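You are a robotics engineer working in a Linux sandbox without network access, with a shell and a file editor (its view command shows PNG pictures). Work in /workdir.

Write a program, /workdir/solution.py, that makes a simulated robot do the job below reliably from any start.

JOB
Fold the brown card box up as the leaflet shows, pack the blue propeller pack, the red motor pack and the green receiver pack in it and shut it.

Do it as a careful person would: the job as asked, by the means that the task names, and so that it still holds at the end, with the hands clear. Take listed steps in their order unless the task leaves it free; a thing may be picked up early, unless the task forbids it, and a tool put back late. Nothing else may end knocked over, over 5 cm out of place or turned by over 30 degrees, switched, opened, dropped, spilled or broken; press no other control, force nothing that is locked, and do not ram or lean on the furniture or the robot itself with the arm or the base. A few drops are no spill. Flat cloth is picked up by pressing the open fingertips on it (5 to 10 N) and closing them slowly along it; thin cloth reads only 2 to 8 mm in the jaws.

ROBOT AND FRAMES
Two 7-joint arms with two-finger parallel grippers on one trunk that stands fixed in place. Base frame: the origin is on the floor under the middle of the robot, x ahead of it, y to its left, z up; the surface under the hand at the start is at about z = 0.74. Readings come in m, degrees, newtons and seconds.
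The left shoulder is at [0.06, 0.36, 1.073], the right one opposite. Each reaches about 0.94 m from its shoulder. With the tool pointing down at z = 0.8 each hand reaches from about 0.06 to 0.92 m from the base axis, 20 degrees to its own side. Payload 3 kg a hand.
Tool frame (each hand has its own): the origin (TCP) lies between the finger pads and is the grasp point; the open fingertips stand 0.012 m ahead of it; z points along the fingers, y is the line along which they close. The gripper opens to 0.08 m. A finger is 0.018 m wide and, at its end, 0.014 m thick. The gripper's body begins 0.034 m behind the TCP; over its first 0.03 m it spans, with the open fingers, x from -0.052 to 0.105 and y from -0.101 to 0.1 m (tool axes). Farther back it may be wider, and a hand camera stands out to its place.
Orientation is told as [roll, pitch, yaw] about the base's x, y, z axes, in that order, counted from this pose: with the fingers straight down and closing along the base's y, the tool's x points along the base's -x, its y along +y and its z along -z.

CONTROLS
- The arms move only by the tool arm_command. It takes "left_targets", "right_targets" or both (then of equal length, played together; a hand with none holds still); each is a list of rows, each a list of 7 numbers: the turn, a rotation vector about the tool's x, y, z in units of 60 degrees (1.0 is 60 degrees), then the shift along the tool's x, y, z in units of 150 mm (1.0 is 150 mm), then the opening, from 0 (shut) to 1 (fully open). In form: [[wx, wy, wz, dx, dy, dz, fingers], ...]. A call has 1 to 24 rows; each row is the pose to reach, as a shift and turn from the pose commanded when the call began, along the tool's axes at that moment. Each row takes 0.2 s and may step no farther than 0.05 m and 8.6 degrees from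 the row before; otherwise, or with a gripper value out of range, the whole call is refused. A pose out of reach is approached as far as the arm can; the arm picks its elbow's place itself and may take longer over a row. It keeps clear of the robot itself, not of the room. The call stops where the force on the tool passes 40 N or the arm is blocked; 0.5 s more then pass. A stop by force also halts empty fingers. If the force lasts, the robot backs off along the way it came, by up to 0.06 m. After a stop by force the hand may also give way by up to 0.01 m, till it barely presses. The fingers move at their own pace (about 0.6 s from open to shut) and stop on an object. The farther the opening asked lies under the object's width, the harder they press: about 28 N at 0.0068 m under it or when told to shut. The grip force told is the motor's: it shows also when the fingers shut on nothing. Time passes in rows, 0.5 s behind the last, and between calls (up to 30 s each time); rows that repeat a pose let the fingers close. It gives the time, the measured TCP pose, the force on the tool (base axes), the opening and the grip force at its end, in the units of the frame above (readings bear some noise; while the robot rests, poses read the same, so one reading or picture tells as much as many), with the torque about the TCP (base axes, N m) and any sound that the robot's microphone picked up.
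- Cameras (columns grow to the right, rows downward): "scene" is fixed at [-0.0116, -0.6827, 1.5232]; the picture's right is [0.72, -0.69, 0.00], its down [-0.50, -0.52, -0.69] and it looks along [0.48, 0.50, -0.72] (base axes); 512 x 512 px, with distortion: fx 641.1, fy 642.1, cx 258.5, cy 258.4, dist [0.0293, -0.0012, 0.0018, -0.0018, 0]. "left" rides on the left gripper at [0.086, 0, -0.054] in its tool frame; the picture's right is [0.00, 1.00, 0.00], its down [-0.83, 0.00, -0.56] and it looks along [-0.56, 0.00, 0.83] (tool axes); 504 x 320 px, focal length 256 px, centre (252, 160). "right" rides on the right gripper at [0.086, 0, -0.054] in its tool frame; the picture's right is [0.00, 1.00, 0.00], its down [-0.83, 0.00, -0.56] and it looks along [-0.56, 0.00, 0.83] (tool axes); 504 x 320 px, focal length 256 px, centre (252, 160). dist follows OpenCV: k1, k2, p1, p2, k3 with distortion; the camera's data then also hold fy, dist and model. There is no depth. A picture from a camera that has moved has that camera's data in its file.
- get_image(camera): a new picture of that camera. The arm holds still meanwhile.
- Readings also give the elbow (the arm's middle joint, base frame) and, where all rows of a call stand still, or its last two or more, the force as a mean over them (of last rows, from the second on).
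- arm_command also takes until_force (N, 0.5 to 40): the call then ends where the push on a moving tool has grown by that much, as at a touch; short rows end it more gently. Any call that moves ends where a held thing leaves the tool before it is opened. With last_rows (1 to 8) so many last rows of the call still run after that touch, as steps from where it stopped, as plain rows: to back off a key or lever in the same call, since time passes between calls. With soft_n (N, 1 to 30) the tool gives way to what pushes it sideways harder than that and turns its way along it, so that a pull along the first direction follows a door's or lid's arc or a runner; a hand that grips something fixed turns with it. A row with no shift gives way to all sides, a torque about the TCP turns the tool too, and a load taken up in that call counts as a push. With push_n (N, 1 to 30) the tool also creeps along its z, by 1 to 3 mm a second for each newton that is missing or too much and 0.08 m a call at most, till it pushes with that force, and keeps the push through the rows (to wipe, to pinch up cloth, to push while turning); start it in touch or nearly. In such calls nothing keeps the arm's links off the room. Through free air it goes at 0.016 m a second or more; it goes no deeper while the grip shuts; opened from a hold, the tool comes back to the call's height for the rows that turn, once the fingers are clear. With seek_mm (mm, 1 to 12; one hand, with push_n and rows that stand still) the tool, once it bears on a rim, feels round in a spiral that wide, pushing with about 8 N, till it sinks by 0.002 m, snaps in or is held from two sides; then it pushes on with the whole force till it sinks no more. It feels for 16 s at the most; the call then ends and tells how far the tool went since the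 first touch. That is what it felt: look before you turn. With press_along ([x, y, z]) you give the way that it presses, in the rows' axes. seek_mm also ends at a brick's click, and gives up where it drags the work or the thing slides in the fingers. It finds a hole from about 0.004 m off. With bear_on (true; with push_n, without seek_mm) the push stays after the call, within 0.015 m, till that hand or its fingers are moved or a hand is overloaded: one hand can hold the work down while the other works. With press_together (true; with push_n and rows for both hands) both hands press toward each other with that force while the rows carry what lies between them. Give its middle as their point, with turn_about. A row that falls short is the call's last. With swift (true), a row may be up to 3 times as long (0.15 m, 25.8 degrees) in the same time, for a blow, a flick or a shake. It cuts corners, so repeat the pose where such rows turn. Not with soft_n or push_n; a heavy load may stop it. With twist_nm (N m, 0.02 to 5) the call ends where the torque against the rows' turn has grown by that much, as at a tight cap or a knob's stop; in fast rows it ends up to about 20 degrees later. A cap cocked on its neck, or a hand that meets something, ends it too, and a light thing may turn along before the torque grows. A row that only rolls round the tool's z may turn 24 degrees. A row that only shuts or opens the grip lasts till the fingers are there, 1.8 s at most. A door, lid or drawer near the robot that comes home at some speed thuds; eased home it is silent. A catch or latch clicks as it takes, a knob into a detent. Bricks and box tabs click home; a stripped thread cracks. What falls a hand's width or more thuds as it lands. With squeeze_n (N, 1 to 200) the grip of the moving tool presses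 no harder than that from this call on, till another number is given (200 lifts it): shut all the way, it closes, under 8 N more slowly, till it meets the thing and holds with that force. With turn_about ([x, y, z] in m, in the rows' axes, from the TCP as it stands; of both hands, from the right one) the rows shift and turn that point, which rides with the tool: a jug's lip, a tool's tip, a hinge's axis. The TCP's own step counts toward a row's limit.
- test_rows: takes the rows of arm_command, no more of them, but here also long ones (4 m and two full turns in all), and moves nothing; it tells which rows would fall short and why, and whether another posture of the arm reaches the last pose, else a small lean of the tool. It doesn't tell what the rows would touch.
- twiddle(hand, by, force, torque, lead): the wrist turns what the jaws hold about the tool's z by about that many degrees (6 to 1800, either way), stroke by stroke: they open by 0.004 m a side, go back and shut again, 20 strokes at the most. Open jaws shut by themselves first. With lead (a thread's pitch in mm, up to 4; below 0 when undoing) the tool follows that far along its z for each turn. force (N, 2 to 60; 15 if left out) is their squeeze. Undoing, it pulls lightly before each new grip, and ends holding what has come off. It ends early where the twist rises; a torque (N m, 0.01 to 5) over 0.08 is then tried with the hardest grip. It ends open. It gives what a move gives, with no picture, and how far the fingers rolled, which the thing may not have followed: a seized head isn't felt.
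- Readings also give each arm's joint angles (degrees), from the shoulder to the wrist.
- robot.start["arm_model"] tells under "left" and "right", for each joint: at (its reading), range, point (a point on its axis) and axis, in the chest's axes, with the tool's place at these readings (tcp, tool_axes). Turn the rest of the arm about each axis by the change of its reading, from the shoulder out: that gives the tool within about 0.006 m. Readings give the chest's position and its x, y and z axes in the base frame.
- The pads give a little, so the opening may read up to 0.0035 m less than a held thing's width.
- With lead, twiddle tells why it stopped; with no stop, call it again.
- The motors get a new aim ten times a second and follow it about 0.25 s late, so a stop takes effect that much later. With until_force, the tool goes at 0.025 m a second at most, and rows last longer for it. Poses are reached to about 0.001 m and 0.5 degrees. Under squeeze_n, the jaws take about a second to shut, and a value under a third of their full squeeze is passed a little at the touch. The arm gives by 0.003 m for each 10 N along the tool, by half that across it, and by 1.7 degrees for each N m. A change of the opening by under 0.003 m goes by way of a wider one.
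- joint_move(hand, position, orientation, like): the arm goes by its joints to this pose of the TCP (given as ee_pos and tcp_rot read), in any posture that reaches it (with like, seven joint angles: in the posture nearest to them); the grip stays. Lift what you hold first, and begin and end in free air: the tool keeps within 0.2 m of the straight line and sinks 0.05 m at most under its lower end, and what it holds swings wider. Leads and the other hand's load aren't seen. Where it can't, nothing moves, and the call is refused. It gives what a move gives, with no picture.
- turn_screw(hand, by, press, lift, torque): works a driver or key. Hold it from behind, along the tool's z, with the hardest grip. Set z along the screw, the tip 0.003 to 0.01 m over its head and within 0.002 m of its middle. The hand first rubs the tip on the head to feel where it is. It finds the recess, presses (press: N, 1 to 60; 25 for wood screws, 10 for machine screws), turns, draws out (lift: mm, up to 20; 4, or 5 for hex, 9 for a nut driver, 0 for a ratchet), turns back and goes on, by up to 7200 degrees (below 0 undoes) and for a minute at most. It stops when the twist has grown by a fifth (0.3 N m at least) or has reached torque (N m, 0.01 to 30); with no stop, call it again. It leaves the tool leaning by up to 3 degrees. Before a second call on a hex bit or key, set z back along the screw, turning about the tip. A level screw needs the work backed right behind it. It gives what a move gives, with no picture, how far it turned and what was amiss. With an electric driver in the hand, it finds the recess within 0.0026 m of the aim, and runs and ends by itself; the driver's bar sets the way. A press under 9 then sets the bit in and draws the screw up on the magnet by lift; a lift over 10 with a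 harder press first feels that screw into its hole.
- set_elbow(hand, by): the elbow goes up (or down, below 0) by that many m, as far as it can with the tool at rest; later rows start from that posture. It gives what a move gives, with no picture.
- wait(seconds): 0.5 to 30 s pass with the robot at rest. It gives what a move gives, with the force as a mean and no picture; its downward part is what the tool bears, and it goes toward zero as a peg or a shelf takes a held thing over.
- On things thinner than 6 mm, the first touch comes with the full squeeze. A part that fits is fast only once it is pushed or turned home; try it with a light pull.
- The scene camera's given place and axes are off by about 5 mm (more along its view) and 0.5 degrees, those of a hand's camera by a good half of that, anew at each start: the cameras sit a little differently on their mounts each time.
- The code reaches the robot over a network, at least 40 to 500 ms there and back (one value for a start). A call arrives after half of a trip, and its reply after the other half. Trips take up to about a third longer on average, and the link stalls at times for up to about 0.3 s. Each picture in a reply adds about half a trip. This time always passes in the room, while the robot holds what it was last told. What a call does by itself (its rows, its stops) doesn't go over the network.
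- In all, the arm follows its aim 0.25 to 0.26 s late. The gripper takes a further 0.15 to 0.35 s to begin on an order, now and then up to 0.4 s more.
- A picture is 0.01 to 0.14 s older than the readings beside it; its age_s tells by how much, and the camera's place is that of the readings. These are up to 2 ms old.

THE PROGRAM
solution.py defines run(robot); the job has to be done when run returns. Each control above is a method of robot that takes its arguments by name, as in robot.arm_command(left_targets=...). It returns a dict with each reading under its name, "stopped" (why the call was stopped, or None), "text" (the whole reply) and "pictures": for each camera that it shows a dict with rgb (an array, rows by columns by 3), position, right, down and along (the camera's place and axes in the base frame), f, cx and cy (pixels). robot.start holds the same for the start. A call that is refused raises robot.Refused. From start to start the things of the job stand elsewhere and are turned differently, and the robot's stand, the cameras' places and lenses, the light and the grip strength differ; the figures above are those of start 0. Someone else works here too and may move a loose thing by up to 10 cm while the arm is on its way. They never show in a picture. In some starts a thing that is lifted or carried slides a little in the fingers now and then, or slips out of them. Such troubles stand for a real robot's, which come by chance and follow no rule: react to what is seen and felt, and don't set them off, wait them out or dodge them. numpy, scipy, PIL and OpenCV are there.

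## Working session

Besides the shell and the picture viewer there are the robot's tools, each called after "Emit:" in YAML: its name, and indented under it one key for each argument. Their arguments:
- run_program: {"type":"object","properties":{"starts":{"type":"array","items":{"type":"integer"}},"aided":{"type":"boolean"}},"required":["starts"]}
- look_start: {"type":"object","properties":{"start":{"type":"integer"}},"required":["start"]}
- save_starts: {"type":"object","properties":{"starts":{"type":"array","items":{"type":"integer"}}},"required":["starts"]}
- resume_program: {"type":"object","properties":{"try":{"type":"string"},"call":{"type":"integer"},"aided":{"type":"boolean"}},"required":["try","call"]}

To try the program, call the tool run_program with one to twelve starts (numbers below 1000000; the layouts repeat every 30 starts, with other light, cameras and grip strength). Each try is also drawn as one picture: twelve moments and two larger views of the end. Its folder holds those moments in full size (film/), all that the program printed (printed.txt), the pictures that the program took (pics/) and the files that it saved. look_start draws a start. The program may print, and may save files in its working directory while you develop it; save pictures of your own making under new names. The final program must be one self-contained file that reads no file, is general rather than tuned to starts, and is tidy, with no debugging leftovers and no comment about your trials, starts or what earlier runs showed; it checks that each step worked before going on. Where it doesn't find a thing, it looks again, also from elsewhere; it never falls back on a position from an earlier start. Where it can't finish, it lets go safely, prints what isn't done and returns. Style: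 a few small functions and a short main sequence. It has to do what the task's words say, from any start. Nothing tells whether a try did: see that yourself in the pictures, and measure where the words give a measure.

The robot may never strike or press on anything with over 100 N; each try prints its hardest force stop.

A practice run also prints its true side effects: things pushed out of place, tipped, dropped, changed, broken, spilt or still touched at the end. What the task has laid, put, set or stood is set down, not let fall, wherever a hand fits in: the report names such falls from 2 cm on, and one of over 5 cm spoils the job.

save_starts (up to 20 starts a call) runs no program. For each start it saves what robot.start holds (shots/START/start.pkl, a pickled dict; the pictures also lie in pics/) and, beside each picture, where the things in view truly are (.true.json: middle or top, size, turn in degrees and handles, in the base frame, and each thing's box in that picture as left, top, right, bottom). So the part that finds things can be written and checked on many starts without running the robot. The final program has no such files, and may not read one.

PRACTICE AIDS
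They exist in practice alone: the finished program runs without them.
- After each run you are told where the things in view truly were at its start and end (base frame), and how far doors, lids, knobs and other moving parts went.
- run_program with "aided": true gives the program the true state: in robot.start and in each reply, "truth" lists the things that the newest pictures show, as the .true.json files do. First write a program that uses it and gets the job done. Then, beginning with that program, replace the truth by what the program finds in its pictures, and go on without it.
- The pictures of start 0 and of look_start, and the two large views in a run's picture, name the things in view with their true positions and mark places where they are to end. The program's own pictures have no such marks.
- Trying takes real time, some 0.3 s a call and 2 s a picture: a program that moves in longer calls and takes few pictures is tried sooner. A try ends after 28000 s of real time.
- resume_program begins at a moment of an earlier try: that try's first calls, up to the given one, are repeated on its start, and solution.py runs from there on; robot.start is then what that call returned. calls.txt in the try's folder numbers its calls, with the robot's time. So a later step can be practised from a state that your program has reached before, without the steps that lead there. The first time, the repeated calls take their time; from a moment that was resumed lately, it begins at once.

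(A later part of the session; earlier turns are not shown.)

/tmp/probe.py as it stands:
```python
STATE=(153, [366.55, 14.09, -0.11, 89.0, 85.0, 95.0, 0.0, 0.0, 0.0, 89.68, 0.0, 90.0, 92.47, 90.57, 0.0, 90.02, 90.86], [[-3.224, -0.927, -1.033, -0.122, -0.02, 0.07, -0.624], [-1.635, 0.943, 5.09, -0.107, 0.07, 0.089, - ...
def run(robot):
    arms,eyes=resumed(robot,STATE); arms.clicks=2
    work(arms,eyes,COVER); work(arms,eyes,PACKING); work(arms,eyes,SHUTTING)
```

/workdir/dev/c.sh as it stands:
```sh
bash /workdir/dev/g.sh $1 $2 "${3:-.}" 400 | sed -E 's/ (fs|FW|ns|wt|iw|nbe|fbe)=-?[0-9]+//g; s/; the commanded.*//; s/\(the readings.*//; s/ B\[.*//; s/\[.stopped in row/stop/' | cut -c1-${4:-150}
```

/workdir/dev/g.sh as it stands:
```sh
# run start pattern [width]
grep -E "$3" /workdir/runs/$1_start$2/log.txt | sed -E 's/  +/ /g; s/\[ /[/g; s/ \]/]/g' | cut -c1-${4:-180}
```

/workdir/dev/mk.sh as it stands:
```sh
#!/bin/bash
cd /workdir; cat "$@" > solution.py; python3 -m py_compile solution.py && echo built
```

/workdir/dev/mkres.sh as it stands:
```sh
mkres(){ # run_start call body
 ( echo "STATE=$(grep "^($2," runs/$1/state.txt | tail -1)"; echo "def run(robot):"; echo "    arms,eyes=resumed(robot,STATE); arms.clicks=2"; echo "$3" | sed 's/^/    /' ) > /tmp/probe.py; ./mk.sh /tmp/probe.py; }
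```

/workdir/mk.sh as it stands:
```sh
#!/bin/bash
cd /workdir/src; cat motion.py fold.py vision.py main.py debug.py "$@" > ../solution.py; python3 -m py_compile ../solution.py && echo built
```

View /tmp/a.png

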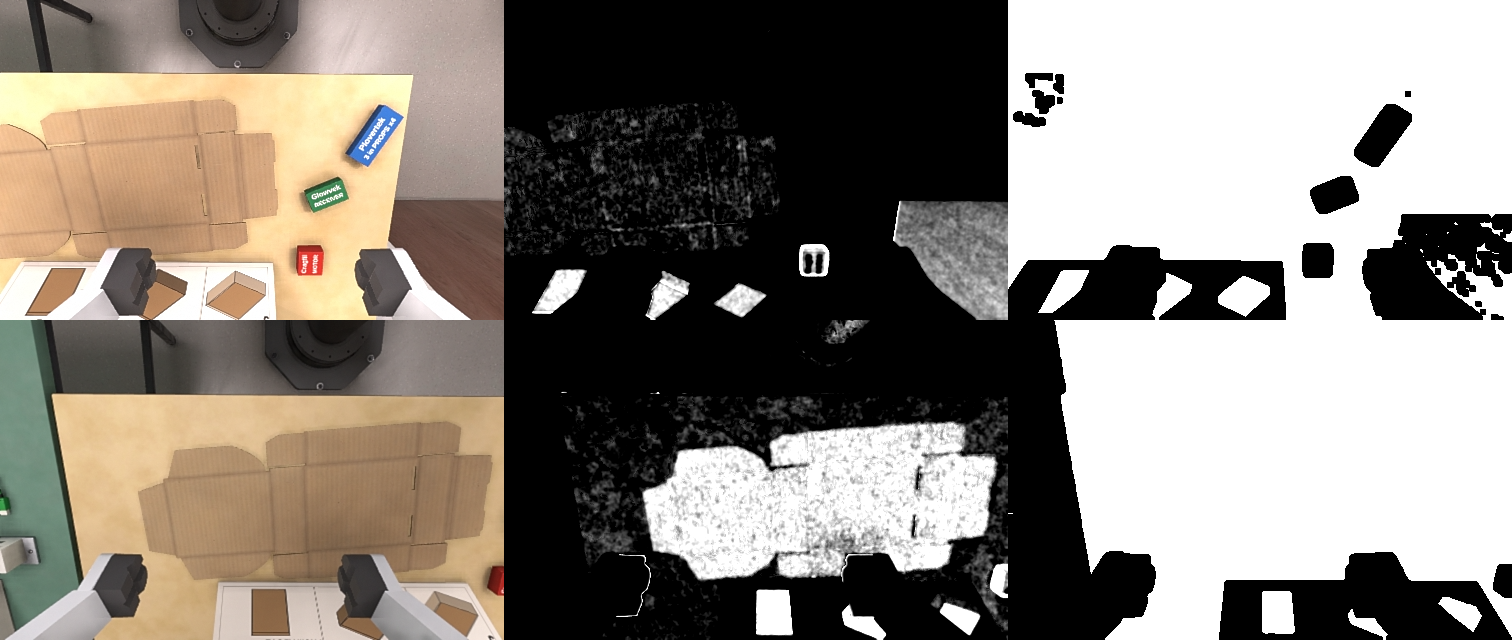

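```bash
cd /workdir; for s in 270 276 281 272; do echo == $s; bash dev/c.sh 129 $s "raise_back" 170 | head -9; done; bash dev/c.sh 129 276 . 190 | awk '/raise_back/{f=1} f' | grep -v "lift_edge\|travel\|stand_back" | sed -n 5,48p
```

```text
== 270
[237] raise_back:483 lF[-2 0 29] R[-0.9 -327.4 56.2] g63.8/0 F[0 0 -1] b[0 0 1]0 l=6 f=30 
[238] raise_back:483 lF[-2 2 29] R[-0.6 -279.6 149.7] g63.8/0 F[-1 0 -1] b[0 0 3]0 t2 l=14 f=29 
[239] raise_back:484 lF[-2 0 29] R[-0.7 -30.5 213.4] g63.8/0 F[0 0 0] b[0 0 1]0 l=45 f=27 
[240] raise_back:485 lF[-2 1 28] R[0.6 -320.4 84.1] g63.8/0 F[0 0 -1] b[0 0 0]0 l=18 f=25 
[241] raise_back:485 lF[-1 0 28] R[-0.6 -362.8 103.7] g63.8/0 F[0 0 -1] b[0 0 0]0 l=18 f=25 
[360] raise_back:483 lF[-2 0 27] R[-1.6 -309.3 103.7] g63.6/0 F[0 0 0] b[0 -1 0]-0 l=12 fw=20 nw=15 f=15 
[361] raise_back:483 lF[-2 0 28] R[1.4 -279.7 149.9] g63.6/0 F[0 0 0] b[0 -1 0]-0 l=16 fw=20 nw=15 f=15 
[362] raise_back:484 lF[-2 0 28] R[-0.7 -27.3 213.8] g63.6/0 F[0 0 1] b[0 -1 0]-0 l=41 fw=20 nw=15 f=15 
[363] raise_back:485 lF[-3 1 26] R[-0.2 -322.2 87.5] g63.6/0 F[0 0 0] b[1 -1 0]-0 l=17 fw=20 nw=15 f=15 
== 276
[199] raise_back:483 lF[-3 1 23] R[-1.2 -326.7 57.1] g63.8/0 F[1 0 0] b[1 0 0]-0 l=6 f=27 
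[200] raise_back:483 lF[-2 2 23] R[-0.7 -278.6 148.4] g63.8/0 F[0 0 0] b[1 0 2]-0 t2 l=14 f=27 
[201] raise_back:484 lF[-1 0 23] R[0.1 -29. 213.5] g63.8/0 F[0 0 1] b[1 0 0]-0 l=37 f=26 
[202] raise_back:485 lF[-1 1 23] R[-1.1 -321.4 84.5] g63.8/0 F[0 0 1] b[1 0 0]-0 l=14 f=24 
[203] raise_back:485 lF[-1 1 22] R[-0.9 -363.1 101.6] g63.8/0 F[1 1 0] b[1 0 0]-0 l=14 f=24 
== 281
[185] raise_back:483 lF[-1 0 27] R[-0.4 -325.8 57.4] g64.2/0 F[0 -1 0] b[1 0 0]-0 l=6 f=30 
[186] raise_back:483 lF[-2 2 25] R[-0.1 -277.1 149.6] g64.2/0 F[0 0 0] b[1 0 2]-0 t2 l=14 f=30 
[187] raise_back:484 lF[-1 0 26] R[-1.1 -28.1 213.4] g64.2/0 F[0 0 0] b[1 0 0]-0 l=72 f=26 
[188] raise_back:485 lF[0 -1 26] R[-0.5 -319.2 85.8] g64.2/0 F[1 0 0] b[1 0 0]-0 l=14 f=22 
[189] raise_back:485 lF[-1 1 27] R[-0.4 -362.8 102.7] g64.2/0 F[0 0 0] b[1 0 0]-0 l=20 f=22 
[196] raise_back:483 lF[-1 0 26] R[0.3 -317.2 85.3] g64.0/0 F[1 0 0] b[0 -1 0]-0 l=21 f=22 
[197] raise_back:483 lF[-1 0 26] R[0.4 -279. 149.5] g64.0/0 F[0 -1 -1] b[0 -1 0]-0 l=35 f=22 
[198] raise_back:484 lF[-1 0 26] R[0.1 -30.6 214.5] g64.0/0 F[0 0 0] b[0 -1 0]-0 l=74 f=26 
[199] raise_back:485 lF[-1 -1 26] R[-1. -322.5 85.3] g64.0/0 F[0 0 0] b[0 -1 0]-0 l=14 f=22 
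== 272
[187] raise_back:483 lF[-5 0 27] R[-1.9 -326.5 57.4] g64.3/0 F[0 0 -1] b[0 -2 0]0 f=27 l=6 
[188] raise_back:483 lF[-4 3 27] R[1.3 -278.5 148.7] g64.3/0 F[0 0 0] b[0 -2 2]0 t1 f=27 l=14 
[189] raise_back:484 lF[-2 0 26] R[1.9 -30.4 214.3] g64.3/0 F[1 0 1] b[1 -2 0]0 f=24 l=26 
[190] raise_back:485 lF[-1 0 25] R[-0.8 -321.7 85.8] g64.3/0 F[0 1 0] b[1 -2 0]0 f=24 l=10 
[191] raise_back:485 lF[-2 0 26] R[-0.5 -362.5 103.4] g64.3/0 F[1 0 0] b[1 -2 0]0 f=24 l=10 
[203] raise_back:485 lF[-1 1 22] R[-0.9 -363.1 101.6] g63.8/0 F[1 1 0] b[1 0 0]-0 l=14 f=24 
SEE[206] box True 0.96 [465.6 -27.3 -2.] err [0.8 0.4 0.] bw25 l17/14
[208] pin:244 L[-34.9 -210.4 31.4] g80.1/0 F[0 0 0] R[126. -256.6 23.8] g0.0/31 F[1 1 1] b[0 -7 32]0 t22 bw=22 l=11 f=24 
[209] pin:248 L[-34.9 -210.9 5.9] g80.1/0 F[-3 7 16] b[0 -12 46]0 t28 bw=22 l=6 f=24 
[210] pin:252 L[-34.9 -210.9 5.8] g80.1/0 F[-3 5 22] b[0 -12 46]0 t28 bw=22 l=6 f=24 
[211] pin:252 L[-34.8 -211. 5.7] g80.1/0 F[-6 4 27] b[0 -12 46]0 t28 bw=22 l=6 f=24 
[212] pin:252 L[-34.8 -210.9 5.8] g80.1/0 F[-4 0 27] b[0 -12 46]0 t28 bw=22 l=6 f=24 
[213] pin:252 L[-34.8 -211. 5.7] g80.1/0 F[-5 2 30] b[0 -12 46]0 t28 bw=22 l=6 f=24 
[226] crack:318 lF[-6 2 31] R[127. -256.4 9.2] g0.0/31 F[0 0 -1] b[0 -12 46]0 t28 bw=22 l=6 f=24 fw=24 
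[227] let_lid_up:233 L[-33.2 -183.5 98.9] g80.1/0 F[0 0 0] R[127.6 -234. 118.6] g0.0/31 F[1 0 0] b[0 0 0]0 bw=21 l=9 f=24 fw=24 
[229] let_lid_up:235 L[-0.1 125.5 25.4] g0.1/32 F[1 -1 0] b[0 0 0]0 l=9 f=24 fw=24 
SEE[232] box True 0.89 [466.2 -26.1 -1.7] err [0.5 0.7 -0.1] l17/9 f12/24
[234] pin:244 L[-125.5 -216. 25.4] g0.0/32 F[0 0 0] R[35.4 -261.3 30.5] g80.3/0 F[0 0 2] b[-1 -8 34]-0 t22 bw=21 l=6 f=23 fw=24 
[235] pin:248 R[35.8 -261.5 6.4] g80.3/0 F[-8 -3 29] b[-1 -11 46]-0 t27 bw=21 l=6 fw=24 
[236] pin:252 R[35.9 -261.5 6.4] g80.3/0 F[-4 -2 27] b[-1 -11 46]-0 t27 bw=21 l=6 fw=24 
[237] pin:252 R[35.8 -261.5 6.3] g80.3/1 F[5 1 24] b[-1 -11 46]-0 t27 bw=21 l=6 fw=24 
[238] pin:252 R[35.8 -261.5 6.2] g80.3/0 F[1 -2 32] b[-1 -11 46]-0 t27 bw=21 l=6 fw=24 
[239] pin:252 R[35.8 -261.5 6.2] g80.3/0 F[6 0 28] b[-1 -11 46]-0 t27 bw=21 l=6 fw=24 
[254] crack:318 L[-127.1 -215.5 10.2] g0.0/32 F[-1 0 0] rF[7 0 27] b[1 -11 46]-0 t27 bw=21 nw=17 l=6 fw=24 
[255] let_lid_up:233 L[-127.5 -198. 121.5] g0.0/32 F[0 0 0] R[28.8 -244.9 106.8] g80.3/0 F[-1 -1 0] b[2 -1 4]-1 t3 bw=21 nw=17 l=8 f=9 fw=24 
[257] let_lid_up:235 L[0. 125.6 25.] g0.0/32 F[0 0 0] b[2 -1 0]-1 nw=17 l=9 f=9 fw=24 
SEE[260] box True 0.9 [468. -27.5 -3.4] err [-0. -0.1 -0.1] bw16/21 l17/9 f5/9 nw28/17
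[263] pin:244 L[89.2 -243.3 27.9] g49.9/0 F[0 0 0] R[-0.1 -330.3 29.7] g69.9/0 F[0 1 0] b[1 9 30]-1 t20 bw=20 nw=17 l=6 f=9 fw=24 
[264] pin:248 R[0.4 -330.4 3.5] g70.0/0 F[-4 1 19] b[1 8 42]0 t26 bw=20 nw=17 l=6 f=2 fw=24 
[265] pin:252 R[0.4 -330.3 3.5] g70.0/0 F[-1 1 30] b[1 8 42]0 t26 bw=20 nw=17 l=6 f=2 fw=24 
[266] crease:339 L[89.9 -238.9 9.4] g49.9/0 F[1 1 0] rF[-2 1 31] b[1 8 42]0 t26 bw=20 nw=17 l=6 f=2 fw=24 
[267] crease:341 L[38.8 -239.2 34.8] g49.9/0 F[-1 0 0] rF[0 1 30] b[-14 11 42]0 t26 bw=20 nw=17 l=5 f=4 fw=24 
[268] crease:341 L[9.9 -239.2 6.9] g49.9/0 F[0 1 0] rF[-1 1 31] b[-14 11 42]0 t26 bw=20 nw=17 l=5 f=4 fw=24 
[269] crease:342 L[53.2 -237.8 72.1] g49.9/0 F[1 -1 0] rF[-2 2 31] b[-14 11 42]0 t26 bw=20 nw=17 l=5 f=4 fw=24 
[270] let_lid_up:233 L[54. -222.8 186.7] g49.9/0 F[1 -1 0] R[-0.8 -313.6 109.5] g69.9/0 F[0 0 0] b[-12 21 0]0 bw=23 nw=17 l=10 f=9 fw=24 
[273] let_lid_up:235 L[-0.8 123.6 33.5] g0.2/1 F[0 0 0] b[-13 12 0]-1 nw=17 l=11 f=9 fw=24 stop 10 (left hand): the force on the tool passed its limit at 40 N 
[274] let_lid_up:235 b[-13 12 0]-1 nw=17 l=11 f=9 fw=24 
[275] let_lid_up:235 L[-0.3 124.6 24.5] g0.2/0 F[0 1 0] R[0.1 -259.5 190.1] g0.0/32 F[0 0 0] b[-13 12 0]-1 nw=17 l=11 f=9 fw=24 
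SEE[278] box True 0.78 [456.1 -14.2 -3.5] err [0.3 1.1 0.1] bw18 l17/11 f9/9 fw32/24 nw28/17
[281] pin:244 L[90.2 -240.3 27.8] g49.8/0 F[0 0 -1] R[0.2 -329.4 31.9] g69.6/0 F[0 1 0] b[1 5 28]-0 t19 bw=20 nw=17 l=11 f=13 fw=24 
[282] pin:248 R[0.2 -329.6 3.6] g69.7/1 F[-3 1 16] b[1 5 28]-0 t19 bw=20 nw=17 l=11 f=13 fw=24 
[283] pin:252 R[0.2 -329.6 3.6] g69.7/1 F[-3 1 28] b[1 5 28]-0 t19 bw=20 nw=17 l=11 f=13 fw=24 
[284] crease:339 L[89.9 -240. 10.8] g49.8/0 F[0 1 2] rF[-2 2 28] b[2 3 36]-0 t23 bw=20 nw=17 l=6 f=24 fw=24 
[285] crease:341 L[39.7 -239.7 35.4] g49.8/0 F[1 1 -1] rF[-2 1 29] b[9 19 24]-12 t17 bw=20 nw=17 l=10 f=15 fw=24 
[286] crease:341 L[10.2 -239.8 7.5] g49.8/0 F[-1 0 0] rF[-2 2 29] b[15 22 40]-20 t25 bw=21 nw=17 l=5 f=15 fw=23 
[287] crease:342 L[53.3 -239.6 71.8] g49.8/0 F[0 0 -1] rF[-3 0 28] b[8 29 10]-13 t7 bw=20 nw=17 l=8 f=15 fw=23 
[288] let_lid_up:233 L[54.1 -220.2 196.8] g49.8/0 F[0 0 0] R[-0.8 -310. 118.8] g69.6/0 F[-1 0 0] b[8 29 0]-13 bw=19 nw=17 l=9 f=15 fw=23 
[291] let_lid_up:235 L[2.3 122.8 54.3] g6.0/0 F[1 -1 4] b[11 23 2]-14 t1 l=9 f=15 fw=23 stop 10 (left hand): the force on the tool passed its limit at 43 N 
[292] let_lid_up:235 lF[0 -1 6] b[10 26 0]-14 l=10 f=15 fw=23 
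```

```bash
cd /workdir; diff old/src_125/fold.py src/fold.py | grep '^<'; diff old/src_125/main.py src/main.py | grep '^<'
```

```text
<     travel(arms, box, height, **{hand: touch, OTHER[hand]: ready})
< def start_wing(arms, box, side):
<     return crack_across(arms, box, side, WING_X, -236, WING)
< 
< 
< def fold_wing(arms, box, side):
<     crease(arms, box, "left", pinning(box.sub(0, -330, ACROSS["right"]), gap=70), side, WING_X, -215, WING, 177, 17)
< 
< 
< def lift_lid(arms, box):
<     """Lifts the lid off the table by its far wing."""
<     def jaws(angle, gap, across=14, pace=15):
<         return box.tip(WING_X, *lid_point(angle, 0, 125, across), ACROSS["right"], gap, (0, angle - 20), pace=pace)
< 
<     pin_end(arms, box, "left", 76, jaws(0, 40), 26, z=54, lean=-30)
<     arms.go("right", jaws(0, 40), rest=1)
<     if not 1 < arms.grip("right", 0, 12) < 6:
<         raise Trouble("the wing is not in the fingers")
<     arms.go("right", *[jaws(angle, 0) for angle in (*range(4, 61, 4), 52, 44, 36, 28, 20)], rest=1)
<     arms.grip("right", 30)
<     arms.go("right", jaws(20, 30, CLEAR, 30))
<     """Takes the flap between the fingers, stands the back wall up by it and then creases it."""
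< 
< 
< def on_lid(box, wall, lid, along=151, across=-CARD / 2, pace=16):
<     """The right hand's pose with its fingertips on the outside of the lid."""
<     return box.tip(0, *lid_point(wall, lid, along, across), ACROSS["right"], 64, (0, -50), (-9, 0), pace)
<     return eyes.box.fold["back wall"] > 25 or error < (30 if eyes.box.fold["far wing"] > STARTED else 14)
< Step = namedtuple("Step", "name act done expect tries", defaults=[{}, 3])
<          *[folding(start_wing, [side], STARTED, {f"{name} wing": 19}) for side, name in SIDES],
<          *[folding(fold_wing, [side], 70, {f"{name} wing": 90}) for side, name in SIDES],
<          folding(lift_lid, [], 6, {"back wall": 12}),
<          folding(raise_back, [], 25, {"back wall": 33, "flap": 49})]
```

```bash
cd /workdir; show(){ sed -n "$2p" runs/129_start$1/log.txt | sed -E 's/ (fs|FW|ns|wt|iw|nbe|fbe)=-?[0-9]+//g; s/; the commanded.*//; s/\(the readings.*//; s/  +/ /g; s/\[ /[/g' | cut -c1-${3:-230}; }; show 280 172,184 330; echo; show 275 152,163; echo; show 277 184,189; echo; show 273 319,381 200 | grep -v "travel\|stand_back\|come_over\|pick:\|grip\|stow"
```

```text
[190] slide:455 L[-9.4 192.3 31.5] g9.5/20 F[0 0 0] b[-5 109 0]2 
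[191] grip:142 L[-9.3 192.2 31.6] g36.5/0 F[0 0 0] b[-5 109 0]2 
[192] travel:215 L[15.7 101.6 170.4] g80.1/0 F[0 -1 0] R[24.3 -190.2 168.4] g79.9/0 F[0 0 1] b[-5 109 0]2 
SEE[194] box True 0.93 [354.4 18. -0. ] err [0.1 1.1 -0.1] B[136 98] R[186 60] G[219 125]
[195] travel:215 L[-3.4 -118.1 88.6] g80.1/0 F[-1 0 0] R[-1. -359. 90.8] g0.0/24 F[0 1 0] b[0 -1 0]0 
[196] travel:215 L[-1.2 -197.8 91.4] g80.1/0 F[0 1 0] R[-0.9 -358.6 91.1] g0.0/26 F[-1 -1 1] b[0 -1 0]0 
[197] pin:248 L[1.6 -202. 4.6] g80.0/0 F[-4 7 19] b[0 -2 0]0 
[198] pin:252 L[1.7 -202.1 4.5] g80.0/0 F[-5 6 27] b[0 -2 0]0 
[199] pin:252 L[1.7 -202.2 4.5] g80.0/0 F[-1 6 28] b[0 -2 0]0 
[200] lift_edge:301 lF[-1 5 29] R[-2. -359.5 63.7] g0.0/25 F[0 1 0] b[0 -2 0]0 ['right hand out of reach, approached as far as the arm can: row 1 (row 1: joint 4 at its end (1 is at the shoulder); short by 0.007 m and 1.0 degrees)']
[201] lift_edge:301 lF[-1 6 28] b[0 -2 0]0 
While trying to turn up the flap's edge: a move was stopped: out of reach
[202] let_go:1207 L[1.7 -202.2 4.5] g80.0/0 F[-1 6 28] b[0 -2 0]0 

[169] pin:252 L[3.8 -201.4 4.4] g79.7/0 F[-3 7 29] b[0 -2 0]0 
[170] lift_edge:301 lF[-2 7 29] R[0.3 -358.6 2. ] g0.0/20 F[0 0 0] b[0 -2 0]0 
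[171] lift_edge:306 lF[-2 6 29] R[-0.4 -359.4 1.4] g0.0/20 F[0 0 0] b[0 -2 0]0 
[172] lift_edge:306 lF[-2 6 29] R[0.1 -357.2 0.9] g0.0/20 F[0 0 0] b[0 -2 0]0 
[173] lift_edge:306 lF[-3 6 29] R[0.3 -356. 1.2] g0.0/20 F[0 0 0] b[0 -2 0]0 
[174] lift_edge:306 lF[-2 7 28] R[0.7 -354.3 0.5] g0.0/20 F[1 -4 1] b[0 -2 0]0 
[175] lift_edge:306 lF[-2 6 29] R[0.6 -354.2 0.6] g0.0/19 F[1 -7 0] b[0 -2 0]0 
[176] lift_edge:306 lF[-3 7 29] R[0.6 -354.2 0.5] g0.0/20 F[-1 -11 2] b[0 -2 0]0 
[177] lift_edge:306 lF[0 1 2] R[0.6 -353.9 0.8] g0.0/20 F[0 1 1] b[0 -1 0]0 ['stopped in row 3 (left hand): the arm was blocked (hand on something outside)
[178] lift_edge:306 b[0 -1 0]0 
While trying to turn up the flap's edge: a move was stopped: stopped in row 3 (left hand): the arm was blocked (hand on something outside)
[179] let_go:1207 L[3.9 -201.4 4.8] g79.7/0 F[0 1 1] b[0 -1 0]0 

[203] lift_edge:306 lF[-2 6 28] R[0.3 -354.2 0.6] g0.0/34 F[0 0 0] b[0 -2 0]-0 
[204] lift_edge:306 lF[-3 7 28] R[0.5 -353.4 0.6] g0.0/34 F[1 -5 2] b[0 -2 0]-0 
[205] lift_edge:306 lF[-3 7 28] R[0.5 -353.3 0.8] g0.0/34 F[0 -7 0] b[0 -2 0]-0 
[206] lift_edge:306 R[0.6 -353.3 0.7] g0.0/34 F[1 0 0] b[-1 -1 0]-0 ['stopped in row 2 (left hand): the arm was blocked (hand on something outside)
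[207] lift_edge:306 b[-1 -1 0]-0 
While trying to turn up the flap's edge: a move was stopped: stopped in row 2 (left hand): the arm was blocked (hand on something outside)

[346] set_down:1043 L[32.7 26.3 76.9] g0.0/33 F[0 0 -1] b[0 -1 -1]-0 bw=28 f=44 ['stopped in row 14 (left hand): the held thing left the tool
[347] set_down:1043 b[0 -1 -1]-0 bw=28 f=44 
[348] set_down:1043 L[33. 26. 76.1] g0.0/33 F[0 0 0] R[38.8 -349.8 216.4] g80.0/0 F[-1 0 0] b[0 -1 -1]-0 bw=28 f=44 
While trying to pack the red motor pack: the red motor pack slipped out of the fingers
[349] let_go:1207 L[33. 26. 76.1] g0.0/33 F[0 0 0] b[0 -1 -1]-0 bw=28 f=44 
[350] let_go:1207 R[38.9 -349.7 216.4] g80.0/0 F[0 0 0] b[0 -1 -1]-0 bw=28 f=44 
SEE[353] box True 0.9 [474.2 -18.5 -2.8] err [0.2 1.5 -0.2] B[1 -38] R[139 41] G[70 176]
SEE[356] red True [474.2 -18.5 -2.8] err [0.3 1.4 -0.2] B[1 -38] R[139 41] G[70 176]
[361] set_down:1043 L[33.4 25.8 76.4] g39.2/42 F[0 0 -1] b[0 -1 0]-0 bw=28 f=44 
[362] set_down:1046 L[33. 25.8 12.2] g39.2/42 F[0 -1 1] b[0 -1 0]-0 bw=28 f=44 ["stopped in row 12 (left hand): the force on the tool changed by as much as was asked
[363] set_down:1046 b[0 -1 0]-0 bw=28 f=44 
[365] set_down:1048 L[33.8 25.9 76. ] g47.0/0 F[0 0 0] b[0 0 0]1 bw=28 f=44 
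SEE[366] red True [474.2 -18.5 -2.8] err [-0. 0.3 -0.2] B[2 -37] R[35 27] G[70 176]
SEE[369] box True 0.89 [474. -17.5 -2.7] err [-0. 1.2 -0. ] B[1 -38] R[34 28] G[71 175]
SEE[372] green True [474. -17.5 -2.7] err [-0.4 1.4 -0.3] B[1 -38] R[34 28] G[71 176]
[377] set_down:1043 L[-26.3 25.2 75.9] g32.4/42 F[-1 0 -1] b[0 -2 -1]1 bw=28 f=44 
[378] set_down:1046 L[-26.3 25.5 13.1] g32.4/42 F[0 0 0] b[0 -2 -1]1 bw=28 f=44 ["stopped in row 12 (left hand): the force on the tool changed by as much as was asked
[379] set_down:1046 b[0 -2 -1]1 bw=28 f=44 
[381] set_down:1048 L[-26.7 26.4 75.6] g41.3/0 F[-1 0 0] b[0 -2 -1]1 bw=28 f=44 
SEE[382] green False [474. -17.5 -2.7] err [-0.2 1.3 -0.1] B[4 -39] R[39 26]![5.7 -0.4] G[71 176]![103.9 145.8]
[383] find_pack:991 L[2.8 156.2 239.5] g80.0/0 F[0 0 1] b[0 -2 -1]1 l=8 fw=90 nw=89 f=44 
SEE[384] green True [474. -17.5 -2.7] err [-0.4 1.4 -0.3] B[2 -38] R[34 26] G[-25 24]
SEE[387] box True 0.88 [474.5 -17.5 -2.8] err [0.5 1.2 -0.1] B[1 -39] R[33 28] G[-26 25]
[389] pin:248 L[-0.5 78.4 59. ] g79.9/0 F[-2 0 8] b[0 -2 -1]1 l=8 f=44 
[390] pin:252 L[-0.4 78.5 58.7] g79.6/0 F[-5 1 19] b[0 -2 -1]-0 l=8 f=44 
[391] swing_lid:528 lF[-3 2 15] R[-0.6 -273.8 82.2] g64.0/0 F[1 0 0] b[0 -2 -1]-0 l=8 fw=90 nw=89 f=44 
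[392] swing_lid:529 lF[-2 1 16] R[-0.7 10.8 157.3] g64.0/0 F[0 -1 0] b[0 -2 0]-0 l=44 fw=90 nw=89 f=44 
[393] swing_lid:529 lF[-2 2 15] R[-0.6 10.6 157.4] g64.0/0 F[0 -1 0] b[0 -2 -1]-0 l=44 fw=90 nw=89 f=44 
[394] swing_lid:530 L[-1. 170.9 150.4] g33.9/0 F[0 0 0] b[-1 2 -1]-0 bw=90 l=42 fw=90 nw=89 f=44 
[395] swing_lid:532 R[0.4 40.8 117.3] g64.0/0 F[0 -1 0] b[-1 6 -1]-0 l=64 fw=90 nw=89 f=44 
SEE[396] box True 0.83 [473.6 -10.4 -2.8] err [-0.4 1. -0. ] bw90 l63/64 B[2 -46]![0.5 -8.2] R[34 21]![0.9 -5.6] G[-25 18]![0.8 -8.3]
[397] tuck_flap:550 L[-0.4 64.6 131.3] g33.9/0 F[1 1 0] b[0 -1 -1]-0 l=64 fw=90 nw=89 f=44 
[398] tuck_flap:551 R[-0.5 -94.6 41.8] g64.0/0 F[-1 -2 1] b[0 0 -1]-0 bw=90 l=62 fw=90 nw=89 f=53 
[399] tuck_flap:552 L[0.1 57. 120.4] g44.2/0 F[0 0 1] b[0 1 -1]-0 bw=90 l=62 fw=90 nw=89 f=50 
[400] tuck_flap:553 L[0.6 55.1 106.8] g31.5/3 F[0 6 3] rF[0 -7 -1] b[1 1 -1]-0 bw=86 l=74 nw=89 f=86 
[401] tuck_flap:554 L[0.6 63.2 81.1] g32.1/4 F[-1 6 13] rF[0 -6 -1] b[0 2 -1]-0 bw=86 l=79 fw=90 f=92 
[402] tuck_flap:555 L[0.7 63.1 85.3] g46.2/0 F[0 0 0] b[0 4 -1]-0 bw=86 l=79 fw=90 f=89 ['stopped in row 6 (left hand): the held thing left the tool
[403] tuck_flap:555 b[1 7 -1]-0 bw=86 l=79 fw=89 f=89 
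[404] tuck_flap:555 L[2.6 62.8 86.6] g31.5/1 F[-1 -2 4] R[-0.5 -95. 42.4] g64.0/0 F[0 1 -1] b[0 6 -1]-0 bw=86 l=79 fw=89 f=89 ['stopped in row 8 (left hand): the force on the tool passed its limit at 
[405] tuck_flap:555 lF[0 0 3] b[1 7 -1]-0 bw=86 l=79 fw=89 f=89 
[406] tuck_flap:555 L[3.5 63.1 87.1] g31.2/0 F[-1 -2 3] R[0.1 -94.3 42.1] g64.0/0 F[0 0 0] b[0 7 -1]-0 bw=86 l=79 fw=89 f=89 ['stopped in row 7 (left hand): the force on the tool passed its limit at 4
[407] tuck_flap:555 lF[0 0 4] b[0 7 -1]-0 bw=86 l=79 fw=89 f=89 
While trying to shut the lid: a move was stopped: stopped in row 7 (left hand): the force on the tool passed its limit at 43 N 
[408] let_go:1207 L[3.5 63.1 87. ] g45.3/0 F[0 0 1] b[0 7 -1]-0 bw=86 l=79 fw=89 f=89 
```

```bash
cd /workdir; for f in runs/1[0-2][0-9]_*/log.txt; do grep -q tuck_flap $f || continue; echo -n "$(basename $(dirname $f)) "; grep tuck_flap $f | sed -n 3,6p | sed -E 's/.*tuck_flap:[0-9]+//; s/ (fs|FW|ns|wt|iw|nbe|fbe|fw|nw)=-?[0-9]+//g; s/ L\[[^]]*\] g[0-9./]*//; s/ rF\[[^]]*\]//; s/ b\[[^]]*\]-?[0-9]+//; s/\[.stop.*/STOP/; s/  +/ /g' | tr '\n' '|'; echo; done | tail -32
```

```text
114_start122  F[0 0 1] bw=90 f=55 l=62 | F[0 3 1] bw=89 f=104 l=67 | F[0 3 1] bw=89 f=105 l=78 | F[0 0 1] bw=88 f=88 l=92 |
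114_start141  F[0 0 1] bw=90 l=62 f=57 | F[0 4 2] bw=88 l=68 f=101 | F[0 2 1] bw=90 l=77 f=107 | F[0 0 1] bw=88 l=92 f=88 |
114_start63  F[0 1 1] bw=90 l=62 f=52 | F[1 3 1] bw=89 l=66 f=102 | F[-1 3 0] bw=89 l=78 f=106 | F[0 0 1] bw=88 l=92 f=88 |
114_start69  F[1 0 0] bw=90 l=62 f=53 | F[0 4 2] bw=89 l=67 f=102 | F[0 2 1] bw=90 l=77 f=103 | F[0 0 1] bw=88 l=92 f=88 |
114_start72  F[0 0 0] bw=90 l=62 f=55 | F[0 3 2] bw=89 l=66 f=104 STOP| bw=89 l=67 f=101 | F[-1 2 1] R[ 0.6 -96.3 43. ] g64.2/0 F[-1 -3 0] bw=89 l=66 f=102 |
114_start74  F[0 1 1] bw=90 l=61 f=60 | F[0 3 2] bw=88 l=68 f=104 | F[1 3 1] bw=89 l=78 f=106 | F[0 1 1] bw=88 l=92 f=88 |
114_start79  F[0 0 0] bw=90 l=61 f=61 | F[-1 4 2] bw=88 l=69 f=102 | F[0 4 1] bw=88 l=81 f=109 | F[0 0 1] bw=88 l=92 f=88 |
114_start90  F[-1 0 1] bw=90 l=61 f=56 | F[1 3 1] bw=89 l=66 f=106 | F[0 3 0] bw=89 l=78 f=109 | F[0 0 0] bw=88 l=92 f=88 |
114_start96  F[0 0 0] bw=90 l=62 f=56 | F[0 3 1] bw=89 l=67 f=92 | F[0 3 1] bw=89 l=78 f=105 | F[-1 0 1] bw=88 l=92 f=88 |
114_start97  F[0 0 0] bw=90 l=62 f=54 | F[0 3 2] bw=89 l=66 f=105 | F[0 3 1] bw=89 l=78 f=106 | F[0 0 0] bw=87 l=92 f=88 |
116_start215  F[1 1 1] bw=90 l=62 f=53 | F[0 4 1] bw=89 l=66 f=103 | F[0 3 1] bw=89 l=79 f=106 | F[-1 0 1] bw=88 l=92 f=88 |
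116_start217  F[0 1 0] bw=90 l=62 f=55 | F[0 2 2] bw=90 l=65 f=109 | F[0 2 1] bw=90 l=76 f=106 | F[0 0 1] bw=88 l=92 f=88 |
116_start245  F[-1 1 1] bw=90 l=62 f=54 | F[0 4 2] bw=89 l=66 f=104 | F[-1 3 1] bw=90 l=78 f=104 | F[0 0 0] bw=88 l=92 f=88 |
116_start250  F[0 0 1] bw=90 l=62 f=54 | F[0 3 1] bw=90 l=66 f=105 | F[0 3 1] bw=89 l=78 f=104 | F[0 0 0] bw=88 l=92 f=88 |
125_start282  F[0 0 0] bw=90 l=61 f=52 | F[0 2 1] bw=90 l=66 f=106 | F[0 2 1] bw=90 l=78 f=104 | F[0 0 1] bw=88 l=92 f=87 |
125_start283  F[0 1 0] l=62 bw=90 f=55 | F[0 3 1] l=65 bw=90 f=105 | F[0 2 1] l=78 bw=90 f=109 | F[1 0 0] l=85 bw=87 f=92 STOP|
125_start284  F[0 2 2] bw=90 l=61 f=59 | F[0 3 2] bw=89 l=65 f=98 | F[1 2 1] bw=90 l=77 f=109 | F[0 0 1] bw=88 l=92 f=87 |
125_start285  F[0 1 0] bw=90 l=61 f=57 | F[0 3 2] bw=89 l=65 f=109 | F[0 3 1] bw=90 l=76 f=111 | F[0 0 1] bw=90 l=89 f=91 |
125_start286  F[0 0 0] bw=90 l=62 f=56 | F[0 3 1] bw=88 l=68 f=101 | F[0 3 1] bw=89 l=79 f=105 | F[0 0 1] bw=88 l=92 f=88 |
125_start287  F[0 0 1] bw=90 l=61 f=60 | F[0 4 2] bw=89 l=67 f=105 | F[0 3 1] bw=89 l=78 f=109 | F[1 0 1] bw=88 l=91 f=88 |
125_start288  F[0 1 0] bw=90 l=61 f=58 | F[0 4 1] bw=89 l=66 f=102 | F[1 3 1] bw=90 l=78 f=105 | F[0 0 1] bw=88 l=92 f=88 |
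125_start289  F[0 0 1] bw=90 l=61 f=55 | F[0 3 1] bw=89 l=66 f=106 | F[0 3 1] bw=90 l=78 f=105 | F[0 0 0] bw=88 l=92 f=87 |
125_start290  F[1 1 1] bw=90 l=62 f=53 | F[-1 3 1] bw=88 l=68 f=96 | F[0 3 0] bw=89 l=79 f=104 | F[0 0 1] bw=88 l=92 f=87 |
125_start291  F[-1 1 1] bw=90 l=61 f=54 | F[0 3 1] bw=89 l=67 f=104 | F[0 3 1] bw=90 l=78 f=105 | F[0 0 0] bw=88 l=92 f=87 |
125_start292  F[0 0 1] l=62 bw=90 f=51 | F[0 3 1] l=66 bw=89 f=98 | F[0 3 0] l=78 bw=89 f=102 | F[0 0 1] l=92 bw=87 f=88 |
125_start293  F[0 1 1] bw=90 l=62 f=55 | F[0 4 1] bw=89 l=66 f=103 | F[-1 3 1] bw=90 l=77 f=109 | F[0 0 0] bw=88 l=92 f=88 |
128_start293  F[-1 1 1] f=55 l=62 bw=90 | F[-1 3 2] f=102 l=66 bw=89 | F[0 3 1] f=103 l=78 bw=89 | F[0 1 1] f=88 l=92 bw=88 |
129_start272  F[0 1 0] bw=90 f=58 l=62 | F[1 4 2] bw=89 f=107 l=68 | F[0 3 1] bw=90 f=110 l=79 | F[-1 0 1] bw=89 f=90 l=90 |
129_start273  F[0 0 1] bw=90 l=62 f=50 | F[0 6 3] bw=86 l=74 f=86 | F[-1 6 13] bw=86 l=79 f=92 | F[0 0 0] bw=86 l=79 f=89 STOP|
129_start274  F[0 1 1] bw=90 l=62 f=56 | F[0 4 1] bw=88 l=68 f=106 | F[0 3 1] bw=88 l=79 f=106 | F[0 0 2] bw=88 l=92 f=88 |
129_start277  F[0 2 1] bw=90 l=63 f=54 | F[0 3 1] bw=88 l=67 f=103 | F[0 2 0] bw=89 l=78 f=105 | F[0 0 0] bw=88 l=92 f=88 |
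129_start279  F[0 0 1] bw=90 l=62 f=55 | F[0 3 1] bw=89 l=66 f=105 | F[0 3 1] bw=89 l=77 f=107 | F[0 0 1] bw=88 l=92 f=88 |
```

View /workdir/runs/129_start273/film.png

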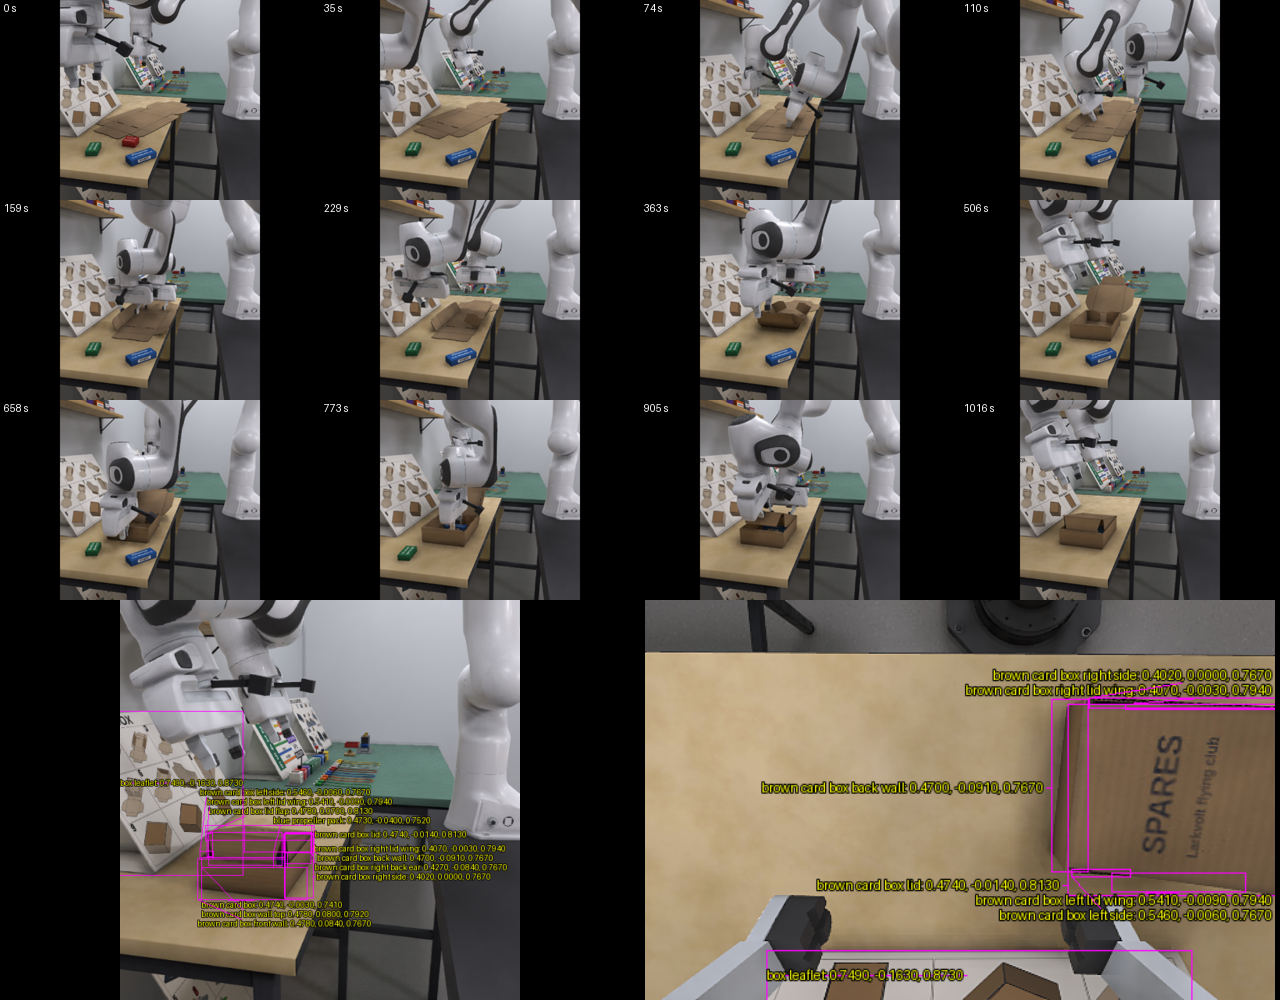

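```bash
cd /workdir; cp -r src old/src_129; . dev/mkres.sh; mkres 129_start273 387 "
swing_lid(arms, eyes.box)
eyes.see_box({'back wall': 91, 'lid': 61}, ['left']); box=eyes.box
def astride(lid, flap, inner=(-25, -CARD / 2), pace=5):
    outer = polar(22, flap) + polar(CARD / 2, flap - 90)
    gap, tilt = np.linalg.norm(outer - inner), np.degrees(np.arctan2(*(outer - inner)[::-1]))
    return box.tip(0, *lid_point(90, lid, *outer + (LID, 0)), 0, gap, (0, tilt + lid - 90), (0, gap / 2), pace)
def backing(away, z=47, pace=5):
    return box.tip(0, -WALL_Y - away, z, ACROSS['right'], 64, (0, -32), (-9, 0), pace)
arms.go('left', astride(52, 49, (7, -17.5), 30), astride(62, 52, (-1, -13.5)), rest=1)
arms.go('right', on_lid(box, 91, 61, 120, -20), backing(20, 117, 30), backing(20, pace=20), backing(0), rest=1)
arms.go('left', *[astride(62, 52, inner) for inner in ((-3, -17), (-5, -20.5), (-8, -23), (-25, -10))], astride(62, 52), rest=1)
for k in np.linspace(.1,1.3,13): arms.go('left', astride(62 + 3 * k, 52 + 54 * k), rest=1)
for n in range(2):
    arms.go('left', *[astride(62 + 3 * k, 52 + 54 * k) for k in np.linspace(1, 0, 6)], rest=2)
    arms.go('left', *[astride(62 + 3 * k, 52 + 54 * k) for k in np.linspace(0.1, 1, 10)], rest=2)
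"
```

```text
built
```

Emit:
resume_program:
  try: "129_start273"
  call: 387
  aided: true

```text
start 273: the program ran to its end; ended at 935 s after 29 calls; force stops 3, the hardest at 45 N; side effects: spares box back is still touched; spares box flap is still touched; picture: runs/130_start273/film.png
truly, at the start (base frame, m): brown card box middle [0.489, -0.171, 0.741], turned 156.0 degrees; blue propeller pack middle [0.393, 0.143, 0.749], turned -132.0 degrees; brown card box inside top [0.489, -0.173, 0.743], turned 156.0 degrees; red motor pack middle [0.453, 0.06, 0.75], turned -4.0 degrees; green receiver pack middle [0.548, 0.127, 0.748], turned 104.0 degrees; brown card box back wall middle [0.445, -0.274, 0.741], turned to -0.0 degrees (shut 90.0, open 0.0); brown card box left side middle [0.579, -0.21, 0.741], turned to -0.0 degrees (shut 90.0, open 0.0); brown card box left back ear middle [0.534, -0.312, 0.741], turned to 0.0 degrees (shut 90.0, open 0.0); brown card box right side middle [0.4, -0.132, 0.741], turned to -0.0 degrees (shut 90.0, open 0.0); brown card box right back ear middle [0.356, -0.235, 0.741], turned to 0.0 degrees (shut 90.0, open 0.0); brown card box front wall middle [0.534, -0.068, 0.741], turned to -0.0 degrees (shut 90.0, open 0.0); brown card box left front ear middle [0.623, -0.107, 0.741], turned to -0.0 degrees (shut 90.0, open 0.0); box leaflet middle [0.749, -0.163, 0.873], turned -90.0 degrees; brown card box lid middle [0.402, -0.372, 0.741], turned to -0.0 degrees (shut 90.0, open 0.0); brown card box wall top middle [0.546, -0.042, 0.741], turned to -0.0 degrees (shut 90.0, open 0.0); brown card box left lid wing middle [0.48, -0.41, 0.741], turned to 0.0 degrees (shut 90.0, open 0.0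)
truly, at the end (base frame, m): brown card box middle [0.475, -0.009, 0.741], turned 177.0 degrees; blue propeller pack middle [0.474, -0.046, 0.752], turned 177.0 degrees; brown card box inside top [0.475, -0.011, 0.743], turned 177.0 degrees; red motor pack middle [0.509, 0.019, 0.753], turned 177.0 degrees; green receiver pack middle [0.451, 0.023, 0.751], turned 176.0 degrees; brown card box back wall middle [0.471, -0.097, 0.767], turned to 86.2 degrees (shut 90.0, open 0.0); brown card box lid flap middle [0.479, 0.076, 0.828], turned to 44.5 degrees (shut 90.0, open 0.0); brown card box right back ear middle [0.427, -0.09, 0.768], turned to 89.3 degrees (shut 90.0, open 0.0); brown card box wall top middle [0.479, 0.074, 0.793], turned to 83.8 degrees (shut 90.0, open 0.0); brown card box lid middle [0.474, -0.021, 0.815], turned to 77.6 degrees (shut 90.0, open 0.0); brown card box inner wall middle [0.479, 0.07, 0.768], turned to 95.4 degrees (shut 90.0, open 0.0); brown card box front wall middle [0.479, 0.078, 0.767], turned to 89.5 degrees (shut 90.0, open 0.0); brown card box right lid wing middle [0.407, -0.009, 0.797], turned to 88.8 degrees (shut 90.0, open 0.0); brown card box left lid wing middle [0.542, -0.015, 0.797], turned to 89.5 degrees (shut 90.0, open 0.0); brown card box right side middle [0.403, -0.006, 0.767], turned to 88.8 degrees (shut 90.0, open 0.0); brown card box left side middle [0.547, -0.013, 0.767], turned to 88.8 degrees (shut 90.0, open 0.0)
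truly, parts that move: brown card box back wall turns from 90 (shut) to 0 (open) degrees: -0 at the start, -0.4 to 90.5 on the way, 86.2 at the end; brown card box left side turns from 90 (shut) to 0 (open) degrees: -0 at the start, -0 to 124.9 on the way, 88.8 at the end; brown card box left back ear turns from 90 (shut) to 0 (open) degrees: 0 at the start, 0 to 166.6 on the way, 89.3 at the end; brown card box right side turns from 90 (shut) to 0 (open) degrees: -0 at the start, -0.3 to 126.8 on the way, 88.8 at the end; brown card box right back ear turns from 90 (shut) to 0 (open) degrees: 0 at the start, 0 to 166.9 on the way, 89.3 at the end; brown card box front wall turns from 90 (shut) to 0 (open) degrees: -0 at the start, -0.5 to 90.5 on the way, 89.5 at the end; brown card box left front ear turns from 90 (shut) to 0 (open) degrees: -0 at the start, -0 to 166.2 on the way, 89.9 at the end; brown card box lid turns from 90 (shut) to 0 (open) degrees: -0 at the start, -0.4 to 78.9 on the way, 77.6 at the end
```

```bash
cd /workdir; ls runs | tail -1; bash dev/c.sh 130 273 . 170 | sed -E 's/ (fw|nw)=[0-9]+//g' | tail -22
```

```text
130_start273
[8] swing_lid:532 R[-1.4 40.4 115.8] g64.0/0 F[-1 0 1] b[-1 4 0]-0 f=44 l=64 
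SEE[9] box True 0.86 [473.2 -12.4 -2.7] err [-1.1 1. -0.1] bw91 l64/64
[10] run:1371 L[-0.4 63.9 130.8] g34.0/0 F[0 -1 0] b[1 -1 0]-0 f=44 l=64 
[11] run:1372 R[0.2 -95.1 43.2] g64.0/0 F[0 0 0] b[1 0 0]-0 f=53 l=62 bw=90 
[12] run:1373 L[0.3 56.6 119.8] g44.0/0 F[-1 0 0] b[2 0 0]-0 f=52 l=62 bw=90 
[13] run:1374 L[0.2 56.7 118.3] g42.8/0 F[-1 0 0] b[2 0 0]-0 f=52 l=63 bw=90 
[14] run:1374 L[0.6 56.2 116.8] g41.4/0 F[0 1 1] b[2 0 0]-0 f=56 l=64 bw=90 
[15] run:1374 L[0.3 55.6 115.5] g41.4/0 F[1 1 1] b[2 0 0]-0 f=56 l=65 bw=90 
[16] run:1374 L[0.2 55.8 113.5] g39.6/0 F[-1 1 2] b[2 0 0]-0 f=54 l=67 bw=90 
[17] run:1374 L[0.5 54.9 111.8] g39.1/1 F[0 1 2] b[2 0 0]-0 f=51 l=69 bw=90 
[18] run:1374 L[0.1 54.6 110.7] g36.9/0 F[1 1 1] b[2 0 0]-0 f=47 l=70 bw=90 
[19] run:1374 L[-0.3 53.5 109.5] g35.0/0 F[0 1 1] b[2 0 0]-0 f=45 l=71 bw=90 
[20] run:1374 L[0. 53.3 107.8] g34.3/0 F[1 0 1] b[2 0 0]-0 f=45 l=72 bw=90 
[21] run:1374 L[0.5 53.2 107.1] g32.3/0 F[-1 1 0] b[2 0 0]-0 f=44 l=73 bw=90 
[22] run:1374 L[0.3 52.4 106.2] g30.8/1 F[-1 3 1] rF[1 -3 0] b[1 0 0]-0 f=44 l=74 bw=90 
[23] run:1374 L[0.7 52.4 105.4] g29.4/2 F[-1 4 2] rF[0 -5 0] b[1 1 0]-0 f=44 l=76 bw=89 
[24] run:1374 L[-0.2 50.1 104.9] g43.2/1 F[0 4 2] rF[1 -4 0] b[1 1 0]-0 f=45 l=78 bw=88 
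[25] run:1374 L[1.1 53.1 104.7] g26.5/3 F[0 9 3] rF[0 -10 -1] b[2 0 0]-0 f=48 l=79 bw=86 
[26] run:1376 L[-0.1 56.7 119.8] g43.0/0 F[0 0 0] b[2 3 0]-0 f=47 l=66 bw=87 
[27] run:1377 L[0.2 53. 106.2] g31.0/0 F[0 2 1] b[2 4 0]-0 f=45 l=78 bw=87 
[28] run:1376 L[0.4 56.7 119.8] g44.1/0 F[0 0 1] b[2 4 0]-0 f=44 l=67 bw=86 
[29] run:1377 L[0.6 53.3 106.9] g30.9/1 F[0 2 1] b[2 3 0]-0 f=44 l=78 bw=86 
```

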